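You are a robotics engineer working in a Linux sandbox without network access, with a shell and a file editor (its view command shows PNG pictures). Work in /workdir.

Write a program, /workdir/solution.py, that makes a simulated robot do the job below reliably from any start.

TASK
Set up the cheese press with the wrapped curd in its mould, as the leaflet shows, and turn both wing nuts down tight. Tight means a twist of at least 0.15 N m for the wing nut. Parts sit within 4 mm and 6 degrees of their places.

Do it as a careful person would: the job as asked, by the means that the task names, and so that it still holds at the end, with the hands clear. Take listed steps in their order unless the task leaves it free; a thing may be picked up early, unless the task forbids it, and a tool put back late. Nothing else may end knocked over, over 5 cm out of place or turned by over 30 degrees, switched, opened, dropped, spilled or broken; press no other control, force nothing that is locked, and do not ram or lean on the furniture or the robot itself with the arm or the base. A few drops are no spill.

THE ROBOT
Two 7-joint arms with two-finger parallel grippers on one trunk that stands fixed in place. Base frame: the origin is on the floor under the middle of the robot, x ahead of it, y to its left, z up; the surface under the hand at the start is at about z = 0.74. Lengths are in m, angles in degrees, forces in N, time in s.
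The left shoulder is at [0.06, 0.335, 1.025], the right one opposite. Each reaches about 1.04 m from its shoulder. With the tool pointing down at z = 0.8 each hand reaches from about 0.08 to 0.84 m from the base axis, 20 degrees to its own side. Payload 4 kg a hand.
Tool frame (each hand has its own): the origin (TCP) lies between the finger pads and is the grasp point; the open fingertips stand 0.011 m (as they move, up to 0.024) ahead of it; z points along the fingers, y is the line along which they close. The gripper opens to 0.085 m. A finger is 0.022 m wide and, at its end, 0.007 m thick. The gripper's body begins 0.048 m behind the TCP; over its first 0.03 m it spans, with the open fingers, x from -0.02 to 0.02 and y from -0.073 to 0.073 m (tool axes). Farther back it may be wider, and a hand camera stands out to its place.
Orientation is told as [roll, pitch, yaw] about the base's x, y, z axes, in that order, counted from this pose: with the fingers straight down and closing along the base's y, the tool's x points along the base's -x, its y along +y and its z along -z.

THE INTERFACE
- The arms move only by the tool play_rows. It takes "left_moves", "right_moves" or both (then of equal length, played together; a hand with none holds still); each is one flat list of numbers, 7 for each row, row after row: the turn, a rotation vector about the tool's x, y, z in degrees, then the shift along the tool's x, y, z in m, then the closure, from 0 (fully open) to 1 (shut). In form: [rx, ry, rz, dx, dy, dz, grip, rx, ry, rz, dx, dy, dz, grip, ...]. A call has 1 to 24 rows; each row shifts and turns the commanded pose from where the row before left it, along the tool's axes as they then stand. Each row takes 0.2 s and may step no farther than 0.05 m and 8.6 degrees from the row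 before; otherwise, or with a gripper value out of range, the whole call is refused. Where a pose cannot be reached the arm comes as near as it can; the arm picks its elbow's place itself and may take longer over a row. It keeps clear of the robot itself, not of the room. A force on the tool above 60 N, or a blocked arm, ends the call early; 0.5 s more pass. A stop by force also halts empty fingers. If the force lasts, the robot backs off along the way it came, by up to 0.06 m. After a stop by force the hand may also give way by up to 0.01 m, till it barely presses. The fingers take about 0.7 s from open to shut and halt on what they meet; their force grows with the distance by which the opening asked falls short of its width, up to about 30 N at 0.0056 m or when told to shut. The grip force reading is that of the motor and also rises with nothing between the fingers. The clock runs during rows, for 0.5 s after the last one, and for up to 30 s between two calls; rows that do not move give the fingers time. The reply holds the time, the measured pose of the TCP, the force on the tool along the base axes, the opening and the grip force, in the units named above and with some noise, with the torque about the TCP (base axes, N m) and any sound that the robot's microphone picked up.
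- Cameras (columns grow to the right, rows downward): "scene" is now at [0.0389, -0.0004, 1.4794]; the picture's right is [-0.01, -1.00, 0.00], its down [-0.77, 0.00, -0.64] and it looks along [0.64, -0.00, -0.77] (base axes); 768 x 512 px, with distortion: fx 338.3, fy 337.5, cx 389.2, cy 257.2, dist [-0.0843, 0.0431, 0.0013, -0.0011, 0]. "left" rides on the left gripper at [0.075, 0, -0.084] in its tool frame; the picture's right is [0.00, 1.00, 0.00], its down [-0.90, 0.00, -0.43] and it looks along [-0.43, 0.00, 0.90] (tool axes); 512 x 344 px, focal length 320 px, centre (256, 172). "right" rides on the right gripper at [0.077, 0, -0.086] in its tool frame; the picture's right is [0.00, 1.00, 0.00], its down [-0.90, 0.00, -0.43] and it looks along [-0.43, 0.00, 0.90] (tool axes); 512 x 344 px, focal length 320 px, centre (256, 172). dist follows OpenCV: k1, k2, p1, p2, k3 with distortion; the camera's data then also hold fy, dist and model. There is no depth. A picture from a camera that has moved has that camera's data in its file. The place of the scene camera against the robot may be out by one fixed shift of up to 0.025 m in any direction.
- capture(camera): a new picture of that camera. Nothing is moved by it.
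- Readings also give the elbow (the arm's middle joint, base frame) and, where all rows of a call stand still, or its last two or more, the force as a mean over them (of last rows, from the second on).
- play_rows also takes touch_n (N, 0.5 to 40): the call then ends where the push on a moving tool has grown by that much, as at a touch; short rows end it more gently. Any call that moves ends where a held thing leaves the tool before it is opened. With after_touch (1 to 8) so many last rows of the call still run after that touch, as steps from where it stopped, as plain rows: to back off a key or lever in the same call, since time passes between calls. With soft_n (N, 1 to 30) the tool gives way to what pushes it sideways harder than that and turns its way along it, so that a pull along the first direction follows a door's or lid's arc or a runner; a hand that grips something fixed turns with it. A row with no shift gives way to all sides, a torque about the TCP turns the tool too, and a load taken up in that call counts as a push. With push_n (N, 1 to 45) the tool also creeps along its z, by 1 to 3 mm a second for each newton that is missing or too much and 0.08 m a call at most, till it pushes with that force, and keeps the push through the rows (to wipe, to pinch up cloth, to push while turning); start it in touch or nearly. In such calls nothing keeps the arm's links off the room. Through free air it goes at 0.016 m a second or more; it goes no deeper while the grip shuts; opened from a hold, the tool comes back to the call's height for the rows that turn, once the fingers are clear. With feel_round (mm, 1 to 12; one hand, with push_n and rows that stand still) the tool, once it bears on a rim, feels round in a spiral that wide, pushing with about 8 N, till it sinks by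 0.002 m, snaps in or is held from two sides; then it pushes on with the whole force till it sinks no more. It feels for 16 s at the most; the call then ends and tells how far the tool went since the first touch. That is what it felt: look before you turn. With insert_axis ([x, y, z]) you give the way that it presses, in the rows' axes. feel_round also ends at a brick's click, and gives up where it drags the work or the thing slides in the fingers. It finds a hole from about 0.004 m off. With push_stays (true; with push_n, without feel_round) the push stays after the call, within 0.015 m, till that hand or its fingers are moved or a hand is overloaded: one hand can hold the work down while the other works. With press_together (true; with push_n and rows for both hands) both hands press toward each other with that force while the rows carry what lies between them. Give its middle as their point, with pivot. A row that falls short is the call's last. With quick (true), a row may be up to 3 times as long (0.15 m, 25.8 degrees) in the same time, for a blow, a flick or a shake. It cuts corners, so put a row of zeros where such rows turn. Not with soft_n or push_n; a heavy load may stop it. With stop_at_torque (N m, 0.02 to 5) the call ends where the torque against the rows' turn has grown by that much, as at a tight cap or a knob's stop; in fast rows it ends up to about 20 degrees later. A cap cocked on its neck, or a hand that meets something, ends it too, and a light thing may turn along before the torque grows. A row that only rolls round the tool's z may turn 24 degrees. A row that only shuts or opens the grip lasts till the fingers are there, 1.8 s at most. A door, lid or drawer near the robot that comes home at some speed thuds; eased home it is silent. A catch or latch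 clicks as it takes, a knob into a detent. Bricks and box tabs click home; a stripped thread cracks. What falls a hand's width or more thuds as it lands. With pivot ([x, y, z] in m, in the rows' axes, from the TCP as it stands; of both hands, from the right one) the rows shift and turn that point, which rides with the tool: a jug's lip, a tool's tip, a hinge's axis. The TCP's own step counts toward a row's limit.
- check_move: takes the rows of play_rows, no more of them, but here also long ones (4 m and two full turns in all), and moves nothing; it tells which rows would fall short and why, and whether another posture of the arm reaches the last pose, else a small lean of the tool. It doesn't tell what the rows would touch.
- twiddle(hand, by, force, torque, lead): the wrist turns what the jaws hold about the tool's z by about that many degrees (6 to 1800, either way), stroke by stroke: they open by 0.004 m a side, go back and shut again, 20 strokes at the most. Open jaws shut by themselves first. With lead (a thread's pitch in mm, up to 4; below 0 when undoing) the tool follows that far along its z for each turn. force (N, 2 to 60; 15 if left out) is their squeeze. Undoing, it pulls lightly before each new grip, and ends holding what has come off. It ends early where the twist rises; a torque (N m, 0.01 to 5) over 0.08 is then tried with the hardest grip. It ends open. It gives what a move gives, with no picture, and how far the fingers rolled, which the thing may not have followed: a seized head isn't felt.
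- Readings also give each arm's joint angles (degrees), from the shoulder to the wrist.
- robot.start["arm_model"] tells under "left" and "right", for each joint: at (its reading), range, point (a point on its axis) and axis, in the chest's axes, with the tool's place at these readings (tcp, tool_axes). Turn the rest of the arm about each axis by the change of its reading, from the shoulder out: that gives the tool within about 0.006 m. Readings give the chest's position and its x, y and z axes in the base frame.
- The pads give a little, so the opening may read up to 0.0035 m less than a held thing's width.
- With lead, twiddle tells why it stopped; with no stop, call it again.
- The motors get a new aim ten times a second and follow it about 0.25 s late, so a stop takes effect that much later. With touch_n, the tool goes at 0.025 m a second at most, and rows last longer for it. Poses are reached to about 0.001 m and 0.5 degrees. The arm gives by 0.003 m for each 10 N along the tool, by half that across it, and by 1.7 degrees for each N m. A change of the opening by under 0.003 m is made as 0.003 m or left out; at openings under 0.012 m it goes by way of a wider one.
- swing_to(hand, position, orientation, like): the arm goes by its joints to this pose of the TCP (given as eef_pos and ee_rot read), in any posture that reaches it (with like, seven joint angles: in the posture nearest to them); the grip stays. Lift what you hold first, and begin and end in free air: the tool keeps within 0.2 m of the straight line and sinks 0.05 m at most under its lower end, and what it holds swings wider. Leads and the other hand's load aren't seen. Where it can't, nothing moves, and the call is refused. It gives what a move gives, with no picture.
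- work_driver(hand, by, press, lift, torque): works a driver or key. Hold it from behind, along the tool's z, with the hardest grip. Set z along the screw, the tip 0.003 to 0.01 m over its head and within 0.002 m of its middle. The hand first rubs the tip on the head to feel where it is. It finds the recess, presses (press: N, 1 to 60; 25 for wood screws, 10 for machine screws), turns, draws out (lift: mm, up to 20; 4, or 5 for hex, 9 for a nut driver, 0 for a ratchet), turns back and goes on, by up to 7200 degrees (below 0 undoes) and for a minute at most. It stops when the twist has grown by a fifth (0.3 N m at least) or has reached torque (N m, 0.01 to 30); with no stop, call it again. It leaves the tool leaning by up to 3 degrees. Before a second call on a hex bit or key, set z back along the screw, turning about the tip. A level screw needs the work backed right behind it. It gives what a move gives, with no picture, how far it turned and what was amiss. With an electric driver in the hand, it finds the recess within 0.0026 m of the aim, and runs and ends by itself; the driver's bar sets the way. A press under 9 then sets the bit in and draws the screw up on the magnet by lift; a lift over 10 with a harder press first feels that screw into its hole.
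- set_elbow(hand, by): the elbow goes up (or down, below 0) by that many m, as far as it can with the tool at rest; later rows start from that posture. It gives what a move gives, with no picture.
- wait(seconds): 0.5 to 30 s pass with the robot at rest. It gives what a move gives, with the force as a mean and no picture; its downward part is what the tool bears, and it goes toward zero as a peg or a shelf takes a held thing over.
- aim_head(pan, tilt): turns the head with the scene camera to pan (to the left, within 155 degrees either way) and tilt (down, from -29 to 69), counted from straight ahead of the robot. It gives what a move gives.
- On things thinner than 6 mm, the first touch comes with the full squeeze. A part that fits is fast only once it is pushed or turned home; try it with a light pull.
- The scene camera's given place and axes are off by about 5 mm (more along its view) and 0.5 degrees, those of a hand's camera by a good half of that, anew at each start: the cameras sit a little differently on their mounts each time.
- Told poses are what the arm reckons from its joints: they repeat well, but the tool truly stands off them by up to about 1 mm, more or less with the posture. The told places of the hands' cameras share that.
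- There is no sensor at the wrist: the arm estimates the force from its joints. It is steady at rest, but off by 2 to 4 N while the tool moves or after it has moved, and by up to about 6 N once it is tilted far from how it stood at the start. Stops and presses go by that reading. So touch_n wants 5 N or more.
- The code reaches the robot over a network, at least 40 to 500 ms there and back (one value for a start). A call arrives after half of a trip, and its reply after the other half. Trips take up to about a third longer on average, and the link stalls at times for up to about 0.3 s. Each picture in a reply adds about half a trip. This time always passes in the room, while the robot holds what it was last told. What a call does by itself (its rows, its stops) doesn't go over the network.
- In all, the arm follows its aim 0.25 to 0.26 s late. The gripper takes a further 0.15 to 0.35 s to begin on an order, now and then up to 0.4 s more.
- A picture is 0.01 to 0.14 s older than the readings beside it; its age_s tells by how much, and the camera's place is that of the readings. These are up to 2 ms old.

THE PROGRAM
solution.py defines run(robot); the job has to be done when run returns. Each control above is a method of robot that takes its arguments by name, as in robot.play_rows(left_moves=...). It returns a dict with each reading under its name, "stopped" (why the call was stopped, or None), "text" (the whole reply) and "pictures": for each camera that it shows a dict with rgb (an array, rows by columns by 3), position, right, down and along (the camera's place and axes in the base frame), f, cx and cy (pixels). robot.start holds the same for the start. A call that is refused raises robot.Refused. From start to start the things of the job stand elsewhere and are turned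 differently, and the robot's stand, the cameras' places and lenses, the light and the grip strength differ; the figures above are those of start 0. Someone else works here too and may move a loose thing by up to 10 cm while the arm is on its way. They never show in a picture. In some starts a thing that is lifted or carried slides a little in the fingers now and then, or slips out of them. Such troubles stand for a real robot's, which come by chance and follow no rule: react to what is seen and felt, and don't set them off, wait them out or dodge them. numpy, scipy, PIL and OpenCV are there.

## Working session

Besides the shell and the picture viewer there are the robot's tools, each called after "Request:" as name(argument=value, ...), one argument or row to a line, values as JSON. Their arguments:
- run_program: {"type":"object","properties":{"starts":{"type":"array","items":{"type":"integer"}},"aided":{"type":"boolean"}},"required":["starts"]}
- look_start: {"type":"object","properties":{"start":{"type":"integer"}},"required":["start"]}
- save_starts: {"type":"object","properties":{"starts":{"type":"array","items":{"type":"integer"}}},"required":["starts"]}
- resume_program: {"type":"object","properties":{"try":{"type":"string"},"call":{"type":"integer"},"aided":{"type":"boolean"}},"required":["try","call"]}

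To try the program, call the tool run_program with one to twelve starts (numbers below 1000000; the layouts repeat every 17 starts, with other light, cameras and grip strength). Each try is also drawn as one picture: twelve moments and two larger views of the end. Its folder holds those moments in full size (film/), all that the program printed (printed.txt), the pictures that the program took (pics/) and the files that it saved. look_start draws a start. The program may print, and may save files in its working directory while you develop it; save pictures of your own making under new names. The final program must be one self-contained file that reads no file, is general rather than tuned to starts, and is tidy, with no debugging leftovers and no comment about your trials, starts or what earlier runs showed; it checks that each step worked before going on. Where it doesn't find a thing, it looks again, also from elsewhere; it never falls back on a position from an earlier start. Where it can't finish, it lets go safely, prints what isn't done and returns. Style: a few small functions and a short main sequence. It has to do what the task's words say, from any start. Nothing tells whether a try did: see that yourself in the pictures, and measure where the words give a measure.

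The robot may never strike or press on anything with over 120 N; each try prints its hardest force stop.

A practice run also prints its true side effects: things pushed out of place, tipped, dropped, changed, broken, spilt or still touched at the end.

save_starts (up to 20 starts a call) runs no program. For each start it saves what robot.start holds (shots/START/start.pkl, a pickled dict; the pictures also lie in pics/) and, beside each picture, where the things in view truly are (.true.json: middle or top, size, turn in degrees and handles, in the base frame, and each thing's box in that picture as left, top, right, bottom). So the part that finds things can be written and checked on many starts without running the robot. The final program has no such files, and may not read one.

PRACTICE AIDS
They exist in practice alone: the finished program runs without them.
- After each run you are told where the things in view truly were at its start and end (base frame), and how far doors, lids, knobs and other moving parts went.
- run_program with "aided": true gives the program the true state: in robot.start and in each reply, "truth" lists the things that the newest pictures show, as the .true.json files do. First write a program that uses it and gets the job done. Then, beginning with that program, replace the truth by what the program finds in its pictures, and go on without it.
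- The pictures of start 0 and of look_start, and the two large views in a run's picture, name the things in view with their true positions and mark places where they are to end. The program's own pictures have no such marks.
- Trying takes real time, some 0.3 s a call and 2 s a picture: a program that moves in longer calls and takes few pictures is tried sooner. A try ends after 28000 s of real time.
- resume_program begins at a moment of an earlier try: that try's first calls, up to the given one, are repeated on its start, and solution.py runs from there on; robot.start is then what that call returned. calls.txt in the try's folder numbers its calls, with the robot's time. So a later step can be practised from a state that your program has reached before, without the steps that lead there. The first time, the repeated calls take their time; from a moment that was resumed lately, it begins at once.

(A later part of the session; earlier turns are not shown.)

```bash
cd /workdir && cat src/c_vision.py src/d_search.py
```

```text
# ---------------------------------------------------------------- seeing

def slopes(image):
    return [cv2.Sobel(image, -1, *order, scale=1 / 8) for order in ((1, 0), (0, 1))]


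class View:
    """A hand camera's picture, ready for fitting."""

    def __init__(self, picture, arm):
        self.arm, self.f, self.middle = arm, picture['f'], np.array([picture['cx'], picture['cy']]) - 0.5
        self.told = pose(apply(arm.T, arm.mount), np.transpose([picture[k] for k in ('right', 'down', 'along')]))
        self.pads, self.links = Body(pads(arm.width), 2, arm.T), Body(links(arm.width), 10, arm.T)
        red, green, blue = cv2.split(cv2.GaussianBlur(np.float32(picture['rgb']), (0, 0), 0.8) + 6)
        self.level = (red + green) / 2
        self.image = cv2.merge([self.level, 2 * (red - green), 2 * (green - blue)])
        self.slopes = slopes(self.image)
        self.faint = 0.01 + np.median(np.hypot(*map(length, self.slopes)) / self.level)
        self.hue = np.log(cv2.merge([red / green, green / blue]))
        self.wood = np.median(self.hue[self.level > 0.5 * np.median(self.level)], 0)

    @property
    def T(self):
        return self.told @ self.arm.lens

    def project(self, points):
        local = apply(inverse(self.T), points)
        return self.middle + self.f * local[..., :2] / np.maximum(local[..., 2:], 0.01)

    def ground(self, pixels, z):
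        """Where the pixels' rays meet a level."""
        rays = np.c_[(pixels - self.middle) / self.f, np.ones(len(pixels))] @ self.T[:3, :3].T
        return self.T[:3, 3] + rays * (z - self.T[2, 3]) / rays[:, 2:]

    def shows(self, points, bodies=()):
        """Which of the points lie in the picture with nothing in front of them."""
        eye = self.T[:3, 3]
        seen = (np.abs(self.project(points) - self.middle) < self.middle - 3).all(1)
        for body in {self.pads, self.links, *bodies}:
            seen[seen] = ~body.hides(points[seen], eye, (0.15 if body in bodies else -0.8) * MM)
        return seen

    def read(self, image, pixels):
        return cv2.remap(image, np.float32(pixels), None, cv2.INTER_CUBIC, borderMode=cv2.BORDER_REPLICATE)

    def edge_marks(self, body, others, offsets):
        """Looks across each visible edge point of the body for edges in the picture.

        Returns the points, how each moves its edge in the picture, and the edges found at the offsets."""
        points, directions = body.edges(self.T[:3, 3])
        seen = self.shows(points, [body, *others])
        points, directions = points[seen], directions[seen]
        pixels = self.project(points)
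        along = self.project(points + 1e-4 * directions) - pixels
        across = unit(along)[:, ::-1] * (1, -1)
        rates = np.stack([((self.project(points + 1e-4 * e) - pixels) * across).sum(1) for e in (X, Y, Z)], 1) / 1e-4
        keep = length(along) > 0.35e-4 * length(rates)
        points, pixels, across, rates = points[keep], pixels[keep], across[keep], rates[keep]
        if not keep.any():
            return points, rates, np.zeros((0, len(offsets)), np.float32)
        pixels = pixels[:, None] + offsets[:, None] * across[:, None]
        dx, dy, level = (self.read(image, pixels) for image in (*self.slopes, self.level))
        nx, ny = np.float32(across.T[:, :, None, None])
        rise, slant = length(dx * nx + dy * ny), length(dx * ny - dy * nx)
        peak = np.pad((rise[:, 1:-1] > rise[:, :-2]) & (rise[:, 1:-1] >= rise[:, 2:]), ((0, 0), (1, 1)))
        strength = (np.maximum(rise - 1.5 * slant, 0) / level) ** 2
        return points, rates, peak * strength / (strength + self.faint ** 2)


def freedom(shift, spin, axes=np.eye(3)):
    """The motions a fit may make: columns of one standard deviation, from millimetres and degrees."""
    spread = np.r_[MM * np.broadcast_to(shift, 3), np.broadcast_to(spin, 3)]
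    return (np.kron(np.eye(2), axes) * spread)[:, spread > 0]


def twist_rates(points, rates, origin):
    return np.hstack([rates, np.radians(np.cross(points - origin, rates))])


def best_motion(rates, marks, offsets, start, scale, blur, search):
    """The motion that lays the model's edges on the marks: a random search, then weighted least squares."""
    motion = np.zeros(rates.shape[1])
    if search:
        table = cv2.GaussianBlur(marks, (0, 1), 2 * blur) * 5 * blur
        table = np.minimum(table, 1)
        random, rows = np.random.default_rng(0), np.arange(len(rates))[::1 + len(rates) // 400]
        for spread in scale * np.array([1, 0.4, 0.15]):
            trials = motion + spread * random.normal(size=(1200, len(motion))) * (np.arange(1200) > 0)[:, None]
            cells = np.rint(2 * (trials @ rates[rows].T - offsets[0])).astype(int).clip(0, len(offsets) - 1)
            motion = trials[np.argmax(table[rows, cells].mean(1) - 0.004 * ((trials + start) ** 2).sum(1))]
    for width in blur * np.linspace(1.2, 0.8, 8):
        pull = marks * np.exp(-0.5 * ((offsets - (rates @ motion)[:, None]) / width) ** 2)
        weight = 0.2 / blur ** 2 * pull.sum(1) / (pull.sum(1) + 0.3)
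        wanted = pull @ offsets / (pull.sum(1) + 1e-9)
        motion = np.linalg.solve(rates.T * weight @ rates + np.eye(len(motion)), rates.T @ (weight * wanted) - start)
    return motion


def fit(bodies, views, motions, scene=(), arms=()):
    """Moves the bodies as one till their edges match the views, and adjusts the cameras of the arms named."""
    lens_motions, lead = freedom([3, 3, 6], 0.4), [*bodies, views[0].pads][0]
    total = np.zeros(motions.shape[1] + 6 * len(arms))
    targets = [*itertools.product(views, bodies), *((view, view.pads) for view in views if view.arm in arms)]
    stray = np.abs(motions[:3]).max(initial=3 * MM * len(arms)) + np.radians(motions[3:].max(initial=0)) * lead.radius
    reach = stray * max(view.f / length(view.T[:3, 3] - lead.centre) for view in views)
    for scale in (1, 0.4, 0.15, 0.05):
        count = int(4 * reach * scale + 8)
        offsets = np.arange(-count, count + 1, dtype=np.float32) / 2
        rates, marks, centre = [], [], lead.centre
        for view, target in targets:
            points, rate, mark = view.edge_marks(target, scene, offsets)
            own = twist_rates(points, rate, centre) @ motions * (target in bodies)
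            lens = -twist_rates(points, rate, view.T[:3, 3]) @ np.kron(np.eye(2), view.T[:3, :3]) @ lens_motions
            rates.append(np.hstack([own] + [lens * (arm is view.arm) for arm in arms]))
            marks.append(mark)
        rates, marks = np.vstack(rates), np.vstack(marks)
        if len(marks) < 20:
            return 0.0
        motion = best_motion(rates, marks, offsets, total, scale, max(0.9, reach * scale / 8), scale > 0.1)
        total += motion
        twist = motions @ motion[:motions.shape[1]]
        for body in bodies:
            body.T = pose(centre + twist[:3]) @ turn(twist[3:]) @ pose(-centre) @ body.T
        for arm, change in zip(arms, motion[motions.shape[1]:].reshape(-1, 6) @ lens_motions.T):
            arm.lens = arm.lens @ pose(change[:3]) @ turn(change[3:])
    return match(targets, scene)


def best_fit(part, view, trials, scene):
    """Fits a part from each trial's pose, with its motions and handicap; keeps the best and returns its match."""
    results = []
    for part.T, motions, handicap in trials:
        results.append((fit([part], [view], motions, scene) - handicap, part.T))
    quality, part.T = max(results, key=lambda result: result[0])
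    return quality


def match(targets, scene):
    """The share of the visible edges that is borne out, over pairs of a view and a body."""
    offsets = np.arange(-4, 5, dtype=np.float32) / 2
    marks = np.vstack([view.edge_marks(body, scene, offsets)[2] for view, body in targets])
    return float((marks * np.exp(-0.5 * (offsets / 1.2) ** 2)).max(1).sum() / (len(marks) + 10))


# ---------------------------------------------------------------- finding

CELL = 1.5 * MM


def flat_maps(views, corners, z, others=()):
    """Edges (as doubled angles) and hues that the views agree on over a level grid, where nothing hides it."""
    x, y = (np.arange(a, b, CELL) for a, b in np.transpose(corners))
    total = np.zeros((len(y), len(x), 5), np.float32)
    coarse = np.stack(np.meshgrid(x[2::4], y[2::4], z - 6 * MM), -1)[:, :, 0]
    for view in views:
        pixels = view.middle + [(a, b) for a in (-50, 50) for b in (-50, 50)]
        cells = (view.ground(pixels, z)[:, :2] - (x[0], y[0])) / CELL
        warp = cv2.getPerspectiveTransform(np.float32(pixels), np.float32(cells))
        image, hue = (cv2.warpPerspective(layer, warp, (len(x), len(y))) for layer in (view.image, view.hue))
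        hue -= view.arm.wood
        seen = np.float32(view.shows(coarse.reshape(-1, 3), others)).reshape(coarse.shape[:2])
        weight = cv2.erode(seen, np.ones((3, 3))) * unit(view.T[:3, 3] - coarse)[..., 2] ** 4
        weight = cv2.resize(np.float32(weight), (len(x), len(y)))
        dx, dy = slopes(image)
        xx, yy, xy = (np.einsum('ijk,ijk->ij', a, b) for a, b in ((dx, dx), (dy, dy), (dx, dy)))
        scale = weight / (xx + yy + (2.5 * view.faint * image[..., 0]) ** 2 + 1e-6)
        total += cv2.merge([(yy - xx) * scale, -2 * xy * scale, hue[..., 0] * weight, hue[..., 1] * weight, weight])
    total /= total[..., 4:] + 0.01
    return total[..., :2], total[..., 2:4]


def top_edges(body):
    """The edges that a body shows from above at the height where most of them lie, as complex numbers."""
    eye = body.centre + 2 * Z
    points, directions = body.edges(eye)
    seen = ~body.hides(points, eye, 0.15 * MM) & (np.abs(directions[:, 2]) < 0.7)
    height = np.sort(points[seen, 2])[seen.sum() // 2]
    seen &= np.abs(points[:, 2] - height) < 0.007
    return points[seen, :2] @ [1, 1j], unit(directions[seen, :2]) @ [1, 1j], height


def scan(kind, rest, floor, views, corners, others):
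    """Yields likely poses of a part that rests with this tilt on a floor, each with its score and the
    share of its face that has the part's colour."""
    body = Body(SOLIDS[kind], 1)
    body.T = body.resting(turn(rest * X), floor)
    period = 360 if rest % 180 else 1 if kind in ROUND else 180
    places, directions, height = top_edges(body)
    edges, hues = flat_maps(views, corners, height, others)
    tint = np.exp(-0.5 * (((hues - HUES[kind][0]) / HUES[kind][1]) ** 2).sum(2), dtype=np.float32)
    half = int(np.abs(places).max() / CELL) + 2
    best = np.zeros((*tint.shape, 3))
    for yaw in np.arange(0, period, np.degrees(7 * MM / body.radius)):
        spin = np.exp(1j * np.radians(yaw))
        cells = half + np.int32(np.rint(np.c_[(places * spin).real, (places * spin).imag] / CELL))
        outline = np.zeros((2 * half + 1,) * 2, np.complex64)
        np.add.at(outline, (cells[:, 1], cells[:, 0]), (directions * spin) ** 2 / len(places))
        face = cv2.fillConvexPoly(np.zeros(outline.shape), cv2.convexHull(cells), 1)
        along, diagonal, share = (cv2.filter2D(layer, -1, stencil, borderType=cv2.BORDER_CONSTANT) for layer, stencil in (
            (edges[..., 0], outline.real), (edges[..., 1], outline.imag), (tint, face / face.sum())))
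        score = (along + diagonal) * (0.05 + share)
        better = score > best[..., 0]
        best[better] = np.c_[score[better], share[better], np.full(better.sum(), yaw)]
    score, share, yaw = cv2.split(best)
    for i, j in zip(*np.nonzero((score == cv2.dilate(score, np.ones((15, 15)))) & (score > 0.2 * score.max()))):
        yield score[i, j], share[i, j], pose([*(corners[0] + CELL * np.array([j, i])), 0]) @ turn(yaw[i, j] * Z) @ body.T


def buried(part, others):
    """The share of a part that lies well within other bodies; all of it where its twin is known to be."""
    points = part.points() + 5 * MM * Z
    inside = np.zeros(len(points), bool)
    for other in others:
        twins = part.solids is other.solids and length(part.centre - other.centre) < 0.025
        inside |= twins or other.distance(points) < -0.5 * MM
    return inside.mean()


def refine(part, views, scene):
    """Fits a part whose pose is roughly known, taking it as upright where it nearly is; returns the match."""
    for reach in (4, 2):
        quality = fit([part], views, freedom(reach, np.degrees(reach * MM / part.radius)), scene)
    free = part.T
    if tilt(free) < 6:
        part.T = upright(free)
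        level = fit([part], views, freedom(2, (0, 0, np.degrees(MM / part.radius))), scene)
        if level > quality - 0.03:
            return level
    part.T = free
    return quality


def search(part, floors, views, corners, scene, doubt):
    """Puts the part where it matches the views best, clear of the rest of the scene; returns the match.

    The search goes on while the match is within the doubt of too poor. Unseen, the part stays where it was."""
    others = [body for body in scene if body is not part]
    best, place = part.seen, part.T
    if (quality := refine(part, views, scene) - 1.5 * buried(part, others)) > best:
        best, place = quality, part.T
    for rest in RESTS[part.kind]:
        likely = [found for floor in floors if best < part.seen + doubt
                  for found in scan(part.kind, rest, floor, views, corners, others)]
        tried = []
        for score, share, part.T in sorted(likely, key=lambda found: -found[0])[:30]:
            if best > part.seen + doubt or len(tried) == 5 or tried and score < 0.4 * tried[0]:
                break
            if buried(part, others) < 0.3:
                tried.append(score)
                quality = refine(part, views, scene) * min(1, 0.6 + 2 * share) - 1.5 * buried(part, others)
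                if quality - 0.03 * (rest != RESTS[part.kind][0]) > best:
                    best, place = quality, part.T
    part.T = place
    return best
```

```bash
cd /workdir && cat src/e_arm.py src/f_bench.py
```

```text
# ---------------------------------------------------------------- the arms

EASY_POSTURE = np.array([0, 45, -40, 90, 35, 60, 0.0])
JOINT_LIMITS = np.array([(-160, 160), (5, 115), (-160, 160), (15, 140), (-160, 160), (15, 110), (-150, 150)])


class Arm:
    """An arm with its gripper, its camera and the part that it holds."""

    def __init__(self, robot, side):
        self.robot, self.side, self.name = robot, side, 'left' if side > 0 else 'right'
        model = robot.start['arm_model'][self.name]
        chest = pose(robot.start['chest position'], np.transpose(robot.start['chest axes']))
        self.zero, self.pivots = np.array(model['at']), apply(chest, model['point'])
        self.axes = unit(np.array(model['axis']) @ chest[:3, :3].T)
        self.tool = chest @ pose(model['tcp'], np.transpose(model['tool_axes']))
        self.lens, self.wood, self.opening, self.wall = np.eye(4), np.zeros(2), OPEN, 0.54
        self.load = self.hold = self.grip = None
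        self.note(robot.start)
        self.mount = apply(inverse(self.T), robot.start['pictures'][self.name]['position'])

    def note(self, reply):
        """Takes the readings from a reply; returns why its call was stopped, if it was."""
        keys = 'eef_pos', 'ee_rot', 'gripper_width', 'gripper_force', 'joint angles', 'elbow'
        position, angles, self.width, self.squeeze, self.joints, self.elbow = (reply[f'{self.name}_{k}'] for k in keys)
        self.T = pose(position, Rotation.from_euler('xyz', angles, degrees=True).as_matrix() @ DOWN)
        if self.load:
            self.load.T = self.T @ self.hold
        return reply['stopped']

    def chain(self, joints):
        """The joints' points and axes, and the tool's pose."""
        T, points, axes = np.eye(4), [], []
        spins = Rotation.from_rotvec(self.axes * (joints - self.zero)[:, None], degrees=True).as_matrix()
        for pivot, axis, spin in zip(self.pivots, self.axes, spins):
            points.append(apply(T, pivot))
            axes.append(T[:3, :3] @ axis)
            T = T @ pose(pivot - spin @ pivot, spin)
        return np.array(points), np.array(axes), T @ self.tool

    def posture(self, T):
        """Joint angles for a tool pose with the elbow up and out, and by how much they miss it."""
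        joints = EASY_POSTURE.copy()
        for _ in range(20):
            points, axes, tool = self.chain(joints)
            miss = np.r_[T[:3, 3] - tool[:3, 3], 0.3 * np.radians(swing_between(tool[:3, 2], T[:3, 2]))]
            if length(miss) < MM:
                break
            rates = np.hstack([np.cross(axes, tool[:3, 3] - points), 0.3 * axes]) * (np.arange(7) != 2)[:, None]
            change = np.degrees(np.linalg.solve(rates @ rates.T + 1e-4 * np.eye(7), rates @ miss))
            joints += change * min(1, 25 / np.abs(change).max())
        joints[6] = wrap(joints[6] + self.side * turn_of(inverse(tool) @ T)[2])
        return joints, length(miss)

    def strain(self, T):
        """A cost for coming near the joints' limits."""
        joints, miss = self.posture(T)
        spare = np.minimum(joints - JOINT_LIMITS[:, 0], JOINT_LIMITS[:, 1] - joints)
        return np.inf if miss > MM or spare.min() < 0 else np.maximum(20 - spare, 0).sum()

    def wound(self, T=None):
        """How far the wrist is rolled clockwise from the middle of its range, now or at a pose."""
        return self.side * (self.joints if T is None else self.posture(T)[0])[6]

    def route(self, start, end, stride):
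        """Poses along a straight way, rolling the way round that the wrist's range allows."""
        shift, swing = end[:3, 3] - start[:3, 3], swing_between(start[:3, 2], end[:3, 2])
        roll = turn_of(inverse(moved(start, spin=swing)) @ end)[2]
        if length(shift) > 0.05 or np.hypot(roll, length(swing)) > 5:
            roll += 360 * round((self.wound(end) - self.wound() - roll) / 360)
        count = int(max(length(shift) / stride, np.hypot(length(swing), roll) / 8)) + 1
        return [moved(start, k * shift, k * swing) @ turn(k * roll * Z) for k in np.linspace(0, 1, count + 1)]

    def moves(self, poses):
        steps = [inverse(a) @ b for a, b in zip(poses, poses[1:])]
        rows = [[*turn_of(step), *step[:3, 3], 1 - self.opening / OPEN] for step in steps]
        return {f'{self.name}_moves': np.ravel(rows).tolist()}

    def play(self, poses, **options):
        """Moves through the poses, with the elbow kept off the wall on the left; returns why it stopped early."""
        while len(poses) > 1:
            if self.elbow[1] > self.wall - 0.12:
                self.note(self.robot.set_elbow(hand=self.name, by=0.2))
            count = int(np.clip((self.wall - 0.06 - self.elbow[1]) / 0.013, 3, 24))
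            if stopped := self.note(self.robot.play_rows(**self.moves(poses[:count + 1]), **options)):
                return stopped
            poses = poses[count:]

    def go(self, T, within=2 * MM):
        """Moves straight to a pose through free air."""
        for _ in range(3):
            miss = inverse(self.T) @ T
            if length(miss[:3, 3]) + 0.08 * np.radians(length(turn_of(miss))) < within:
                return
            poses = self.route(self.T, T, 0.03)
            if len(poses) > 3 and 'fall short' in self.robot.check_move(**self.moves(thinned(poses)))['text']:
                raise Trouble('a pose is out of reach')
            if stopped := self.play(poses):
                raise Trouble(stopped)
        if length(self.T[:3, 3] - T[:3, 3]) > 4 * MM:
            raise Trouble('the hand did not arrive')

    def lower(self, T, touch=6):
        """Creeps to a pose or till the hand meets something; returns how far above the pose it ends."""
        while True:
            start = self.T[2, 3]
            stopped = self.play(self.route(self.T, T, 3 * MM), touch_n=touch)
            above, progress = self.T[2, 3] - T[2, 3], start - self.T[2, 3]
            if not stopped or above < 4 * MM or progress < 2.5 * MM:
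                return above

    def twist(self, angle, lead=0.0, **options):
        """Rolls the hand clockwise and advances it by a thread's lead for each turn."""
        angles = np.linspace(0, angle, int(abs(angle) / 8.4) + 2)
        return self.play([self.T @ pose(a / 360 * lead * Z) @ turn(a * Z) for a in angles], **options)

    def jaw(self, opening):
        if opening != self.opening:
            self.opening = opening
            if self.play([self.T, self.T]):
                self.play([self.T, self.T])

    def holds(self):
        return abs(self.width - self.grip.width) < min(4 * MM, 0.7 * self.grip.width)

    def clasp(self, grip):
        """Shuts the fingers, a little further each time if a soft thing gives way; tells whether they hold it."""
        self.grip = grip
        for extra in (0, 0.6 * MM, 1.2 * MM) if grip.squeeze else [0]:
            self.jaw(min(grip.loose, grip.wide))
            self.jaw(grip.squeeze - extra)
            self.settle()
            if self.holds() and self.squeeze > 1:
                return True
        return False

    def home(self):
        return hand_down((0.52, min(0.4 * self.side, self.wall - 0.14), 1.03), 180)

    def awkward(self):
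        return np.abs(self.posture(self.T)[0] - self.joints)[:6].max() > 60

    def unfold(self):
        """Lifts the hand and swings the arm by its joints into the easy posture."""
        self.play(self.route(self.T, raised(self.T, 1.03), 0.03))
        T = moved(self.home(), 0.03 * Z, -90 * self.side * Z)
        angles = Rotation.from_matrix(T[:3, :3] @ DOWN).as_euler('xyz', degrees=True)
        self.note(self.robot.swing_to(hand=self.name, position=T[:3, 3].tolist(), orientation=angles.tolist(),
                                      like=self.posture(T)[0].tolist()))

    def settle(self):
        self.note(self.robot.wait(seconds=0.5))

    def look(self):
        self.settle()
        return View(self.robot.capture(camera=self.name)['pictures'][self.name], self)


def thinned(poses):
    """No more of the poses than one call takes."""
    return [poses[round(i)] for i in np.linspace(0, len(poses) - 1, min(len(poses), 25))]


# ---------------------------------------------------------------- the work bench

TABLE_Z = 0.74
TABLE_CORNERS = np.array([(0.2, -0.6), (0.98, 0.6)])
CAMERA_AXIS = np.array([-0.43, 0, 0.9])

# Where the hand must not go, from the board, and how far that may lie back: the leaflet behind the board,
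# other things beyond its right end and the wall beyond its left.
FENCES = [(Prism([(-350, 145, 0), (-350, 225, 280), (-350, 500, 280), (-350, 500, 0)], (700, 0, 0)), 0.16 * Y),
          (box(400, 800, -200, 500, 0, 110), 0.12 * X), (box(-800, -560, -500, 500, 0, 600), -0.02 * X)]


def cheapest(options, surcharge, budget=np.inf):
    """The best of (cost, option) pairs once a surcharge that is slow to work out is added, with its total."""
    choice = None
    for cost, option in sorted(options, key=lambda pair: pair[0]):
        if cost >= budget:
            break
        cost += surcharge(option)
        if cost < budget:
            budget, choice = cost, option
    return budget, choice


class Bench:
    """What is known of the board, the parts and the press so far, and the arm that is at work."""

    def __init__(self, robot):
        self.arms = {side: Arm(robot, side) for side in SIDES}
        self.arm, self.board = self.arms[1], Part('board')
        self.fences = {Body([solid], 30): give for solid, give in FENCES}
        self.nuts = [Part('nut', side * ROD_X) for side in SIDES]
        self.parts = [*map(Part, ('base', 'dish', 'mould', 'curd', 'follower', 'block', 'bar')), *self.nuts]
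        table = Body([box(0, 1500, -1000, 1000, -50, 0)], 60, pose(TABLE_Z * Z))
        self.scene = [self.board, table, *self.fences, *self.parts]
        self.base, self.press, self.tight, self.overview = self.parts[0], [], [], []
        self.chance, self.mishaps = np.random.default_rng(0), (Trouble, robot.Refused)

    def seat(self, part, height):
        """The pose in which a part is centred on its place in the press, at a height over the base's foot."""
        T = self.base.T @ pose([part.offset, 0, height])
        for support in self.press:
            if part.kind in ROUND and support.kind in ('dish', 'mould', 'follower') and support is not part:
                T[:2, 3] = support.T[:2, 3]
        return T

    def height(self, part):
        return part.T[2, 3] - self.base.T[2, 3]

    # Moving about

    def room(self, T, opening, spare=None):
        """The least gap from the hand at T, and from its load, to everything else."""
        arm = self.arm
        moving = [gripper(opening).at(T)] + ([arm.load.at(T @ arm.hold)] if arm.load else [])
        return min(a.gap(b) for a in moving for b in self.scene if b not in (spare, arm.load))

    def travel(self, T):
        """Goes up, across and down to a pose, no higher than it takes to clear what stands in the way."""
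        arm = self.arm
        for z in np.arange(min(arm.T[2, 3], T[2, 3]), 1.2, 0.01):
            way = arm.route(raised(arm.T, z), raised(T, z), 0.015)
            if all(self.room(step, arm.opening) > 0.012 for step in way):
                break
        else:
            raise Trouble('the way is blocked')
        for stop in (way[0], way[-1], T):
            arm.go(stop)

    def park(self):
        arm = self.arm
        try:
            self.travel(arm.home())
        except Trouble:
            arm.unfold()
            self.travel(arm.home())
        arm.jaw(OPEN)

    def use(self, side):
        """Changes to the arm on that side, and has it take its own measure of the press."""
        if self.arm.side != side:
            self.park()
            self.arm = self.arms[side]
            if self.press:
                self.check_press()

    # Looking

    def survey(self):
        """Looks over the table with both hands' cameras and finds the loose parts."""
        self.overview = []
        for side in (self.arm.side, -self.arm.side):
            self.arm, views = self.arms[side], []
            for y, pitch in ((0.34, 7), (0.34, 25), (0.17, 25), (0.17, 7), (0, 7), (0, 25)):
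                self.travel(hand_down((0.52, side * y, 1.32), 180, pitch) @ pose(0.31 * Z))
                self.arm.jaw(OPEN)
                views.append(self.arm.look())
            fit([], views, freedom(0, 0), arms=[self.arm])
            self.arm.wood = np.median([view.wood for view in views], 0)
            self.overview += views
            self.park()
        self.find_all()
        if self.press:
            self.check_press()

    def find_all(self):
        board = self.board
        if search(board, [TABLE_Z], self.overview, TABLE_CORNERS, [], 0.1) <= board.seen:
            raise Trouble('the parts board was not found')
        fit([board], self.overview, freedom(2, (0, 0, 0.3)), arms=list(self.arms.values()))
        board.T = board.resting(spun_like(upright(board.T), turn(-90 * Z), 180), TABLE_Z)
        self.arms[1].wall = board.T[1, 3] + 0.6
        self.set_fences()
        loose = sorted((part for part in self.parts if part not in self.press), key=lambda part: -part.radius)
        for done, part in enumerate(loose, 1):
            known = [body for body in self.scene if body not in loose[done:]]
            self.seek(part, TABLE_Z + MM * np.array([4, 19]), self.overview, TABLE_CORNERS, known, 0.15)
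        self.set_fences()

    def seek(self, part, floors, views, corners, scene, doubt):
        """Searches for a part, also behind the fences if it is not plainly seen; tells whether it was seen."""
        quality = search(part, floors, views, corners, scene, doubt)
        if quality < part.seen + doubt:
            quality = search(part, floors, views, corners, [body for body in scene if body not in self.fences], doubt)
        return quality > part.seen

    def set_fences(self):
        """Sets each fence as near the board as the parts allow."""
        for fence, give in self.fences.items():
            for share in np.linspace(0, 1, 17):
                fence.T = self.board.T @ pose(share * give)
                if min(fence.gap(part) for part in self.parts) > 0.005:
                    break

    def look_at(self, body, yaws):
        """Close pictures of a body's place, with the hand turned to each of the yaws."""
        arm, views = self.arm, []
        outward = unit(np.cross(body.centre - arm.pivots[1], Z))
        for yaw in sorted(yaws, reverse=arm.wound() < 0):
            options = []
            for slant, back in itertools.product((0, 15, -15, 30, -30, 45), (0, 0.04, 0.08)):
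                T = turn(slant * outward) @ hand_down((0, 0, 0), arm.side * yaw)
                eye = arm.mount + (0.15 + 0.9 * body.radius + back) * CAMERA_AXIS
                options.append((abs(slant) + 500 * back, pose(body.centre) @ T @ pose(-eye)))
            _, T = cheapest(options, lambda T: arm.strain(T) if self.room(T, OPEN) > 0.02 else np.inf)
            if T is not None:
                self.travel(T)
                arm.jaw(OPEN)
                views.append(arm.look())
        if not views:
            raise Trouble(f'the {body.kind} is out of sight')
        return views

    def locate(self, part):
        """Measures a loose part from close by, following it where it has been moved."""
        floors = {TABLE_Z + MM * z for z in (0, 9, 19, 28, *HEIGHTS.get(part.kind, ())[:2])}
        for _ in range(3):
            aim = part.centre
            views = self.look_at(part, np.array([30, 120, 210]) + self.chance.uniform(-10, 10))
            if not any(self.seek(part, floors, views, [aim[:2] - reach, aim[:2] + reach], self.scene, 0.25)
                       for reach in (part.radius + 0.02, part.radius + 0.12)):
                break
            self.set_fences()
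            if length(part.centre - aim) < 0.03:
                fit([self.board], views, freedom((2, 2, 0), (0, 0, 0.2)), self.scene)
                return
        raise Trouble(f'the {part.kind} was not found')

    def check_press(self):
        """Measures the press from all round, and with it the camera; returns the views."""
        base, arm = self.base, self.arm
        for _ in range(2):
            lens, views = arm.lens, self.look_at(base, (10, 85, 160, 235))
            if (fit(self.press, views, freedom((5, 5, 2), (0, 0, 2)), self.scene) > 0.3
                    and fit([base], views, freedom(2, (0, 0, 0.5)), self.scene, [arm]) > 0.45):
                for part in self.press[1:]:
                    last = part.T
                    if fit([part], views, freedom(1.5, 1), self.scene) < 0.5:
                        part.T = last
                return views
            arm.lens, last = lens, base.T
            self.locate(base)
            base.T = base.resting(spun_like(upright(base.T), last, 180), TABLE_Z)
            for part in self.press[1:]:
                part.T = base.T @ inverse(last) @ part.T
        raise Trouble('the press was not found')

    def follow_press(self, view, motions=freedom((1.5, 1.5, 0), (0, 0, 0.4))):
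        if fit(self.press, [view], motions, self.scene) < 0.3:
            raise Trouble('the press is no longer where it was')

    def check_hold(self, view):
        """Measures how the load lies in the fingers, where it may have slid."""
        arm, load = self.arm, self.arm.load
        motions = freedom((3, 1, 3), (2, 5, 2), arm.T[:3, :3])
        trials = [(load.T, scale * motions, 0.015 * scale) for scale in (0.4, 1, 2.5)]
        if best_fit(load, view, trials, self.scene) < load.seen or not arm.holds():
            raise Trouble(f'the {load.kind} has slipped')
        arm.hold = inverse(arm.T) @ load.T
```

```bash
cd /workdir && cat src/g_plan.py src/h_job.py
```

```text
# ---------------------------------------------------------------- planning

def effort(bench, T, openings, part):
    """A cost for working at a pose: joints near their limits, fingers near other things."""
    cost = bench.arm.strain(T) + bench.arm.strain(moved(T, 0.05 * Z))
    for lift, wanted in ((3 * MM, 4 * MM), (12 * MM, 12 * MM)):
        if cost < np.inf:
            gap = min(bench.room(moved(T, lift * Z), opening, part) for opening in openings)
            cost += 60 * max(0, 1 - gap / wanted) if gap > 0.5 * MM else np.inf
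    return cost + bench.chance.uniform(0, 3)


def plan(bench, part, grips, ends):
    """The easiest grip, with the tool's poses for taking the part and for leaving it at one of the ends."""
    least, way = np.inf, None
    for rank, grip in enumerate(grips):
        for cost, tools in grip.tools(part.T):
            starts, cost = [(2 * lean(T), T) for T in tools], cost + 20 * rank
            taking, start = cheapest(starts, lambda T: np.inf if gripper(grip.wide).at(T).gap(part) < 0.5 * MM else
                                     effort(bench, T, (grip.wide, grip.width), part), least - cost)
            if start is not None:
                leaving, end = cheapest(ends(inverse(part.T) @ start),
                                        lambda T: effort(bench, T, (grip.loose, grip.width), part), least - cost - taking)
                if end is not None:
                    least, way = cost + taking + leaving, (grip, start, end)
    return way


def plan_shove(bench, part):
    """The tool's poses at the start and the end of a push with the shut fingers."""
    options, foot = [], part.points()[:, 2].min()
    others = [body for body in bench.scene if body is not part]
    ring = Tube(0, part.radius / MM + 12, 5, 5).rings(5 * MM)[:, :3] + (*part.centre[:2], foot)
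    for yaw, height, side in itertools.product(range(0, 360, 20), (3 * MM, 12 * MM), SIDES):
        way = side * turn(yaw * Z)[:3, 0]
        back = ((part.centre - part.points()) @ way).max() + 0.016
        start = hand_down((*(part.centre - back * way)[:2], foot + height + fingertip(0)), yaw)
        crowd = np.mean(np.min([other.distance(ring + 0.025 * way) for other in others], 0) < 0)
        options.append((300 * crowd + 1000 * height, (start, moved(start, 0.03 * way))))
    _, ends = cheapest(options, lambda ends: sum(effort(bench, moved(T, -2 * MM * Z), [0], part) for T in ends))
    if not ends:
        raise Trouble(f'the {part.kind} cannot be reached')
    return ends


def on_press(bench, part):
    """The ends that put a part in its place."""
    seat = bench.seat(part, HEIGHTS[part.kind][1] * MM)
    spins = [turn(spin * Z) for spin in range(0, 360, 180 if part.kind == 'bar' else 15)]
    return lambda tool: [(2 * lean(T), T) for T in (seat @ spin @ tool for spin in spins) if lean(T) < 35]


def on_board(bench, part):
    """The ends that leave a part on a free spot of the board.

    It is to stand upright if that can be done, else to lie so that the wrist can take it either way round."""
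    side = bench.arm.side
    spots = apply(bench.board.T, [(x, y, 9 * MM) for x in (-0.2, -0.12, 0, 0.12, 0.2) for y in (-0.08, 0, 0.06)])
    gaps = np.min([other.distance(points) for other in bench.parts if other is not part
                   for points in (spots, spots + 0.025 * Z)] + [bench.board.distance(spots + 0.015 * Z) * 10], 0)
    costs = 1000 * np.maximum(part.radius + 0.03 - gaps, 0) + 50 * length(spots - (0.52, 0.12 * side, 0.75))

    def ends(tool):
        for yaw, pitch in itertools.product(range(0, 360, 30), range(-75, 76, 15)):
            T = hand_down((0, 0, 0), yaw, pitch) @ inverse(tool)
            off, lying = abs(wrap(tilt(T), 90)), round(tilt(T) / 90) * (200 + abs(wrap(yaw - 45 * side, 180)))
            for i in np.argsort(costs)[:3] if off < 33 else ():
                rest = part.resting(moved(T, spots[i] - part.at(T).centre), spots[i, 2])
                yield costs[i] + 0.7 * abs(pitch) + 3 * off + lying, rest @ tool
    return ends


def near_robot(bench, base):
    """The ends that leave the base on bare table before the board."""
    spots = []
    for x, y in itertools.product(np.arange(-0.14, 0.15, 0.02), (-0.23, -0.245, -0.26, -0.275)):
        T = bench.board.T @ pose([x, y, 0])
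        gap = min(base.at(T).gap(other) for other in bench.parts[1:])
        cost = 300 * abs(T[1, 3] - 0.03) + 300 * abs(y + 0.26) + 2000 * max(0.05 - gap, 0)
        spots.append((cost, T))
    _, spot = cheapest(spots, lambda T: 300 * clutter(bench.overview, T[:3, 3]))
    return lambda tool: [(lean(T), T) for T in (spot @ turn(spin * Z) @ tool for spin in HALF_TURNS)]


def clutter(views, spot):
    """The share of the base's footprint round a spot that does not look like the table's wood."""
    _, hues = flat_maps(views, spot[:2] + np.outer(SIDES, (0.08, 0.12)), spot[2])
    return np.mean(length(hues) > 0.2)


# ---------------------------------------------------------------- handling

def pick(bench, part, grip, tool):
    """Takes a part, after a last look that it is still there, and lifts it clear."""
    arm = bench.arm
    arm.jaw(grip.wide)
    hover = raised(tool, part.points()[:, 2].max() + fingertip(grip.wide) + 0.018)
    bench.travel(hover)
    twin, others = part.at(part.T), [body for body in bench.scene if body is not part]
    if fit([twin], [arm.look()], freedom((3, 3, 0), 0), others) < part.seen or length(twin.centre - part.centre) > 3 * MM:
        raise Trouble(f'the {part.kind} is no longer where it was')
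    arm.go(hover, within=0.7 * MM)
    arm.lower(moved(tool, -6 * MM * grip.low * Z))
    if arm.T[2, 3] > tool[2, 3] + 4 * MM:
        raise Trouble(f'the fingers met something on the way to the {part.kind}')
    if not arm.clasp(grip):
        raise Trouble(f'the fingers missed the {part.kind}')
    arm.load, arm.hold = part, inverse(arm.T) @ part.T
    arm.play(arm.route(arm.T, moved(arm.T, 0.015 * Z), 4 * MM))
    bench.check_hold(arm.look())


def release(arm):
    arm.load = None
    arm.jaw(arm.grip.loose)


def put_down(bench, ends):
    """Carries the load to the easiest of the ends, if any is in reach, lowers it till it rests and lets go."""
    arm, load = bench.arm, bench.arm.load
    _, tool = cheapest(ends(inverse(arm.hold)), lambda T: effort(bench, T, (arm.grip.loose, arm.grip.width), load))
    if tool is None:
        tool = load.resting(load.T, TABLE_Z) @ inverse(arm.hold)
    else:
        bench.travel(moved(tool, 0.02 * Z))
    arm.lower(moved(tool, -0.008 * Z), touch=9 if load is bench.base else 6)
    release(arm)


def insert(bench, part, tool):
    """Centres the load over its place by sight, lowers it in and lets go."""
    arm = bench.arm
    _, low, entry = MM * np.array(HEIGHTS[part.kind])

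    def aim(height):
        return spun_like(bench.seat(part, height), part.T, 180 if part.kind == 'bar' else 1) @ inverse(arm.hold)

    bench.travel(moved(tool, (entry - low + 0.014) * Z))
    for attempt in range(4):
        for _ in range(2):
            view = arm.look()
            bench.check_hold(view)
            bench.follow_press(view)
            aside = np.append(bench.chance.normal(0, 0.3 * MM * attempt, 2), 0)
            arm.go(moved(aim(entry + 0.006), aside), within=0.5 * MM)
        if arm.lower(moved(arm.T, (low - 0.002 - bench.height(part)) * Z)) < (6 + 2 * attempt) * MM:
            return release(arm)
        arm.go(raised(arm.T, aim(entry + 0.008)[2, 3]))
    raise Trouble(f'the {part.kind} does not go into its place')


def shove(bench, part):
    """Pushes a part that cannot be gripped where it lies a little way towards more room."""
    arm, (start, end) = bench.arm, plan_shove(bench, part)
    arm.jaw(0)
    bench.travel(raised(start, part.points()[:, 2].max() + fingertip(0) + 0.015))
    if arm.lower(start) < 4 * MM:
        arm.play(arm.route(arm.T, moved(arm.T, end[:3, 3] - start[:3, 3]), 3 * MM), touch_n=8)


def let_go(bench):
    """Leaves what the hand still holds on a free spot, and takes the hand out of the way."""
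    arm = bench.arm
    if arm.load and arm.holds():
        put_down(bench, (near_robot if arm.load is bench.base else on_board)(bench, arm.load))
    elif arm.grip and arm.opening < arm.grip.loose:
        release(arm)
    bench.park()


# ---------------------------------------------------------------- the wing nuts

PITCH, WIDE_OF_WINGS = 1.25 * MM, 52 * MM


def straddle(bench, nut):
    """Measures a nut on its rod and sets the open fingers beside its wings; returns how far it is from the bar."""
    arm = bench.arm
    arm.jaw(WIDE_OF_WINGS)
    above = hand_down(bench.seat(nut, 0.21)[:3, 3], 0)
    bench.travel(above @ turn(-arm.wound(above) * Z))
    view = arm.look()
    nut.T = bench.seat(nut, bench.height(nut))
    bench.follow_press(view)
    trials = [(nut.T @ turn(yaw * Z), freedom((0, 0, 2), (0, 0, 8)), 0) for yaw in range(0, 180, 20)]
    if best_fit(nut, view, trials, bench.scene) < nut.seen:
        raise Trouble('a nut is not on its rod')
    tool = spun_like(hand_down(bench.seat(nut, 170.5 * MM)[:3, 3], heading(nut.T[:, 0])), arm.T, 180)
    arm.go(raised(tool, arm.T[2, 3]), within=0.5 * MM)
    if arm.lower(tool) > 3 * MM:
        raise Trouble('the fingers met something on the way to a nut')
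    return bench.height(nut) - HEIGHTS['nut'][0] * MM


def take_hub(arm):
    """Shuts the fingers on the corners of a nut's hub.

    Returns the width under which the nut has resisted so hard that the fingers have slipped on to the flats."""
    if not arm.clasp(GRIPS['nut'][0]):
        raise Trouble('the fingers missed a nut')
    return arm.width - 0.7 * MM


def stroke(arm, nut, angle):
    """Turns the nut between the fingers clockwise by up to that angle; returns how far the hand turned."""
    if arm.wound() > 80:
        arm.jaw(WIDE_OF_WINGS)
        arm.twist(-180, PITCH)
        arm.jaw(0)
    before = arm.T
    arm.twist(min(angle, 105 - arm.wound()), PITCH, stop_at_torque=0.45)
    if not arm.holds():
        raise Trouble('the fingers lost a nut')
    turned = turn_of(inverse(before) @ arm.T)[2]
    nut.T = moved(nut.T, -PITCH * turned / 360 * Z, -turned * Z)
    return turned


def run_down(bench, attempt, nut):
    """Spins a nut down till it is just short of the bar."""
    bench.use(-1 if bench.base.T[1, 3] > 0 else 1)
    arm = bench.arm
    for _ in range(4):
        angle = 360 * (straddle(bench, nut) - 0.8 * MM) / PITCH
        if angle < 270:
            return
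        flats = take_hub(arm)
        while angle > 30 and arm.width > flats:
            angle -= max(stroke(arm, nut, min(angle, 92)), 10)
    raise Trouble('a nut does not run down its rod')


def tighten(bench, attempt, nut):
    """Turns a nut in small steps till it has resisted hard for six of them or takes the whole press along."""
    bench.use(-1 if bench.base.T[1, 3] > 0 else 1)
    arm, base = bench.arm, bench.base
    bearing = heading(base.T[:, 0])
    straddle(bench, nut)
    flats, hard_steps = take_hub(arm), 0
    about_rod = np.r_[np.radians(np.cross(Z, base.centre - nut.centre)), Z]

    def tight(drag):
        return hard_steps == 6 or wrap(bearing - heading(base.T[:, 0])) > drag

    for _ in range(90):
        hard_steps += arm.width < flats
        stroke(arm, nut, 10 if hard_steps else 16)
        bench.follow_press(arm.look(), np.c_[3 * about_rod, freedom((1, 1, 0), 0)])
        if tight(drag=2.5):
            break
    arm.jaw(WIDE_OF_WINGS)
    bench.check_press()
    if not tight(drag=1.5):
        raise Trouble('a nut is not tight')
    bench.tight.append(nut)


# ---------------------------------------------------------------- the job

def seated(bench, part):
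    low, high, _ = MM * np.array(HEIGHTS[part.kind])
    x, y, z = apply(inverse(bench.base.T), part.T[:3, 3])
    top = high if part.kind == 'nut' else low
    return np.hypot(x - part.offset, y) < 4 * MM and low - 3 * MM < z < top + 3 * MM and tilt(part.T) < 6


def side_of(bench, part, attempt):
    return 1 if part.T[1, 3] + bench.chance.normal(0, 0.04 * attempt) > 0 else -1


def look_round(bench, attempt):
    for bench.arm in bench.arms.values():
        if bench.arm.awkward():
            bench.arm.unfold()
        bench.park()
    bench.survey()


def place_base(bench, attempt):
    """Sets the base down before the board, and once more if it swung aside in the fingers."""
    base = bench.base
    bench.press = []
    bench.use(side_of(bench, base, attempt))
    bench.locate(base)
    ends = near_robot(bench, base)
    way = plan(bench, base, GRIPS['base'], ends)
    if not way:
        raise Trouble('the base cannot be reached')
    pick(bench, base, *way[:2])
    put_down(bench, ends)
    base.T = base.resting(upright(base.T), TABLE_Z)
    bench.press, meant = [base], base.points()
    bench.check_press()
    if attempt < 3 and length(base.points() - meant).max() > 0.05:
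        raise Trouble('the base came down askew')


def put_on(bench, attempt, part):
    """Brings a part to its place; one that cannot be taken for that is first stood up on a free spot."""
    bench.use(side_of(bench, part, attempt))
    for _ in range(6):
        bench.locate(part)
        if seated(bench, part):
            break
        if way := plan(bench, part, GRIPS[part.kind][:1], on_press(bench, part)):
            pick(bench, part, *way[:2])
            insert(bench, part, way[2])
            if part.kind == 'curd':
                part.T = bench.seat(part, HEIGHTS['curd'][0] * MM)
            break
        ends = on_board(bench, part)
        if way := plan(bench, part, GRIPS[part.kind], ends):
            pick(bench, part, *way[:2])
            put_down(bench, ends)
        else:
            shove(bench, part)
    if refine(part, bench.check_press(), bench.scene) < part.seen or not seated(bench, part):
        raise Trouble(f'the {part.kind} is not in its place')
    bench.press.append(part)


def persist(bench, step, *what):
    """Does a step; after a mishap it frees the hand, looks over the table afresh and tries again."""
    for attempt in range(8):
        try:
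            if attempt:
                let_go(bench)
                bench.survey()
            return step(bench, attempt, *what)
        except bench.mishaps as mishap:
            print(f'Mishap: {mishap}')
    raise Trouble('a step failed again and again')


def report(bench):
    missing = [f'the {part.kind} is not in its place' for part in bench.parts[1:]
               if part not in bench.press or not seated(bench, part)]
    missing += ['a nut is not tight' for nut in bench.nuts if nut not in bench.tight]
    print('Not done: ' + '; '.join(missing) if missing else 'The press is set up and both nuts are tight.')


def run(robot):
    bench = Bench(robot)
    with contextlib.suppress(*bench.mishaps):
        persist(bench, look_round)
        persist(bench, place_base)
        for part in bench.parts[1:]:
            persist(bench, put_on, part)
        for step, nut in itertools.product((run_down, tighten), bench.nuts):
            persist(bench, step, nut)
    with contextlib.suppress(*bench.mishaps):
        let_go(bench)
    report(bench)
```

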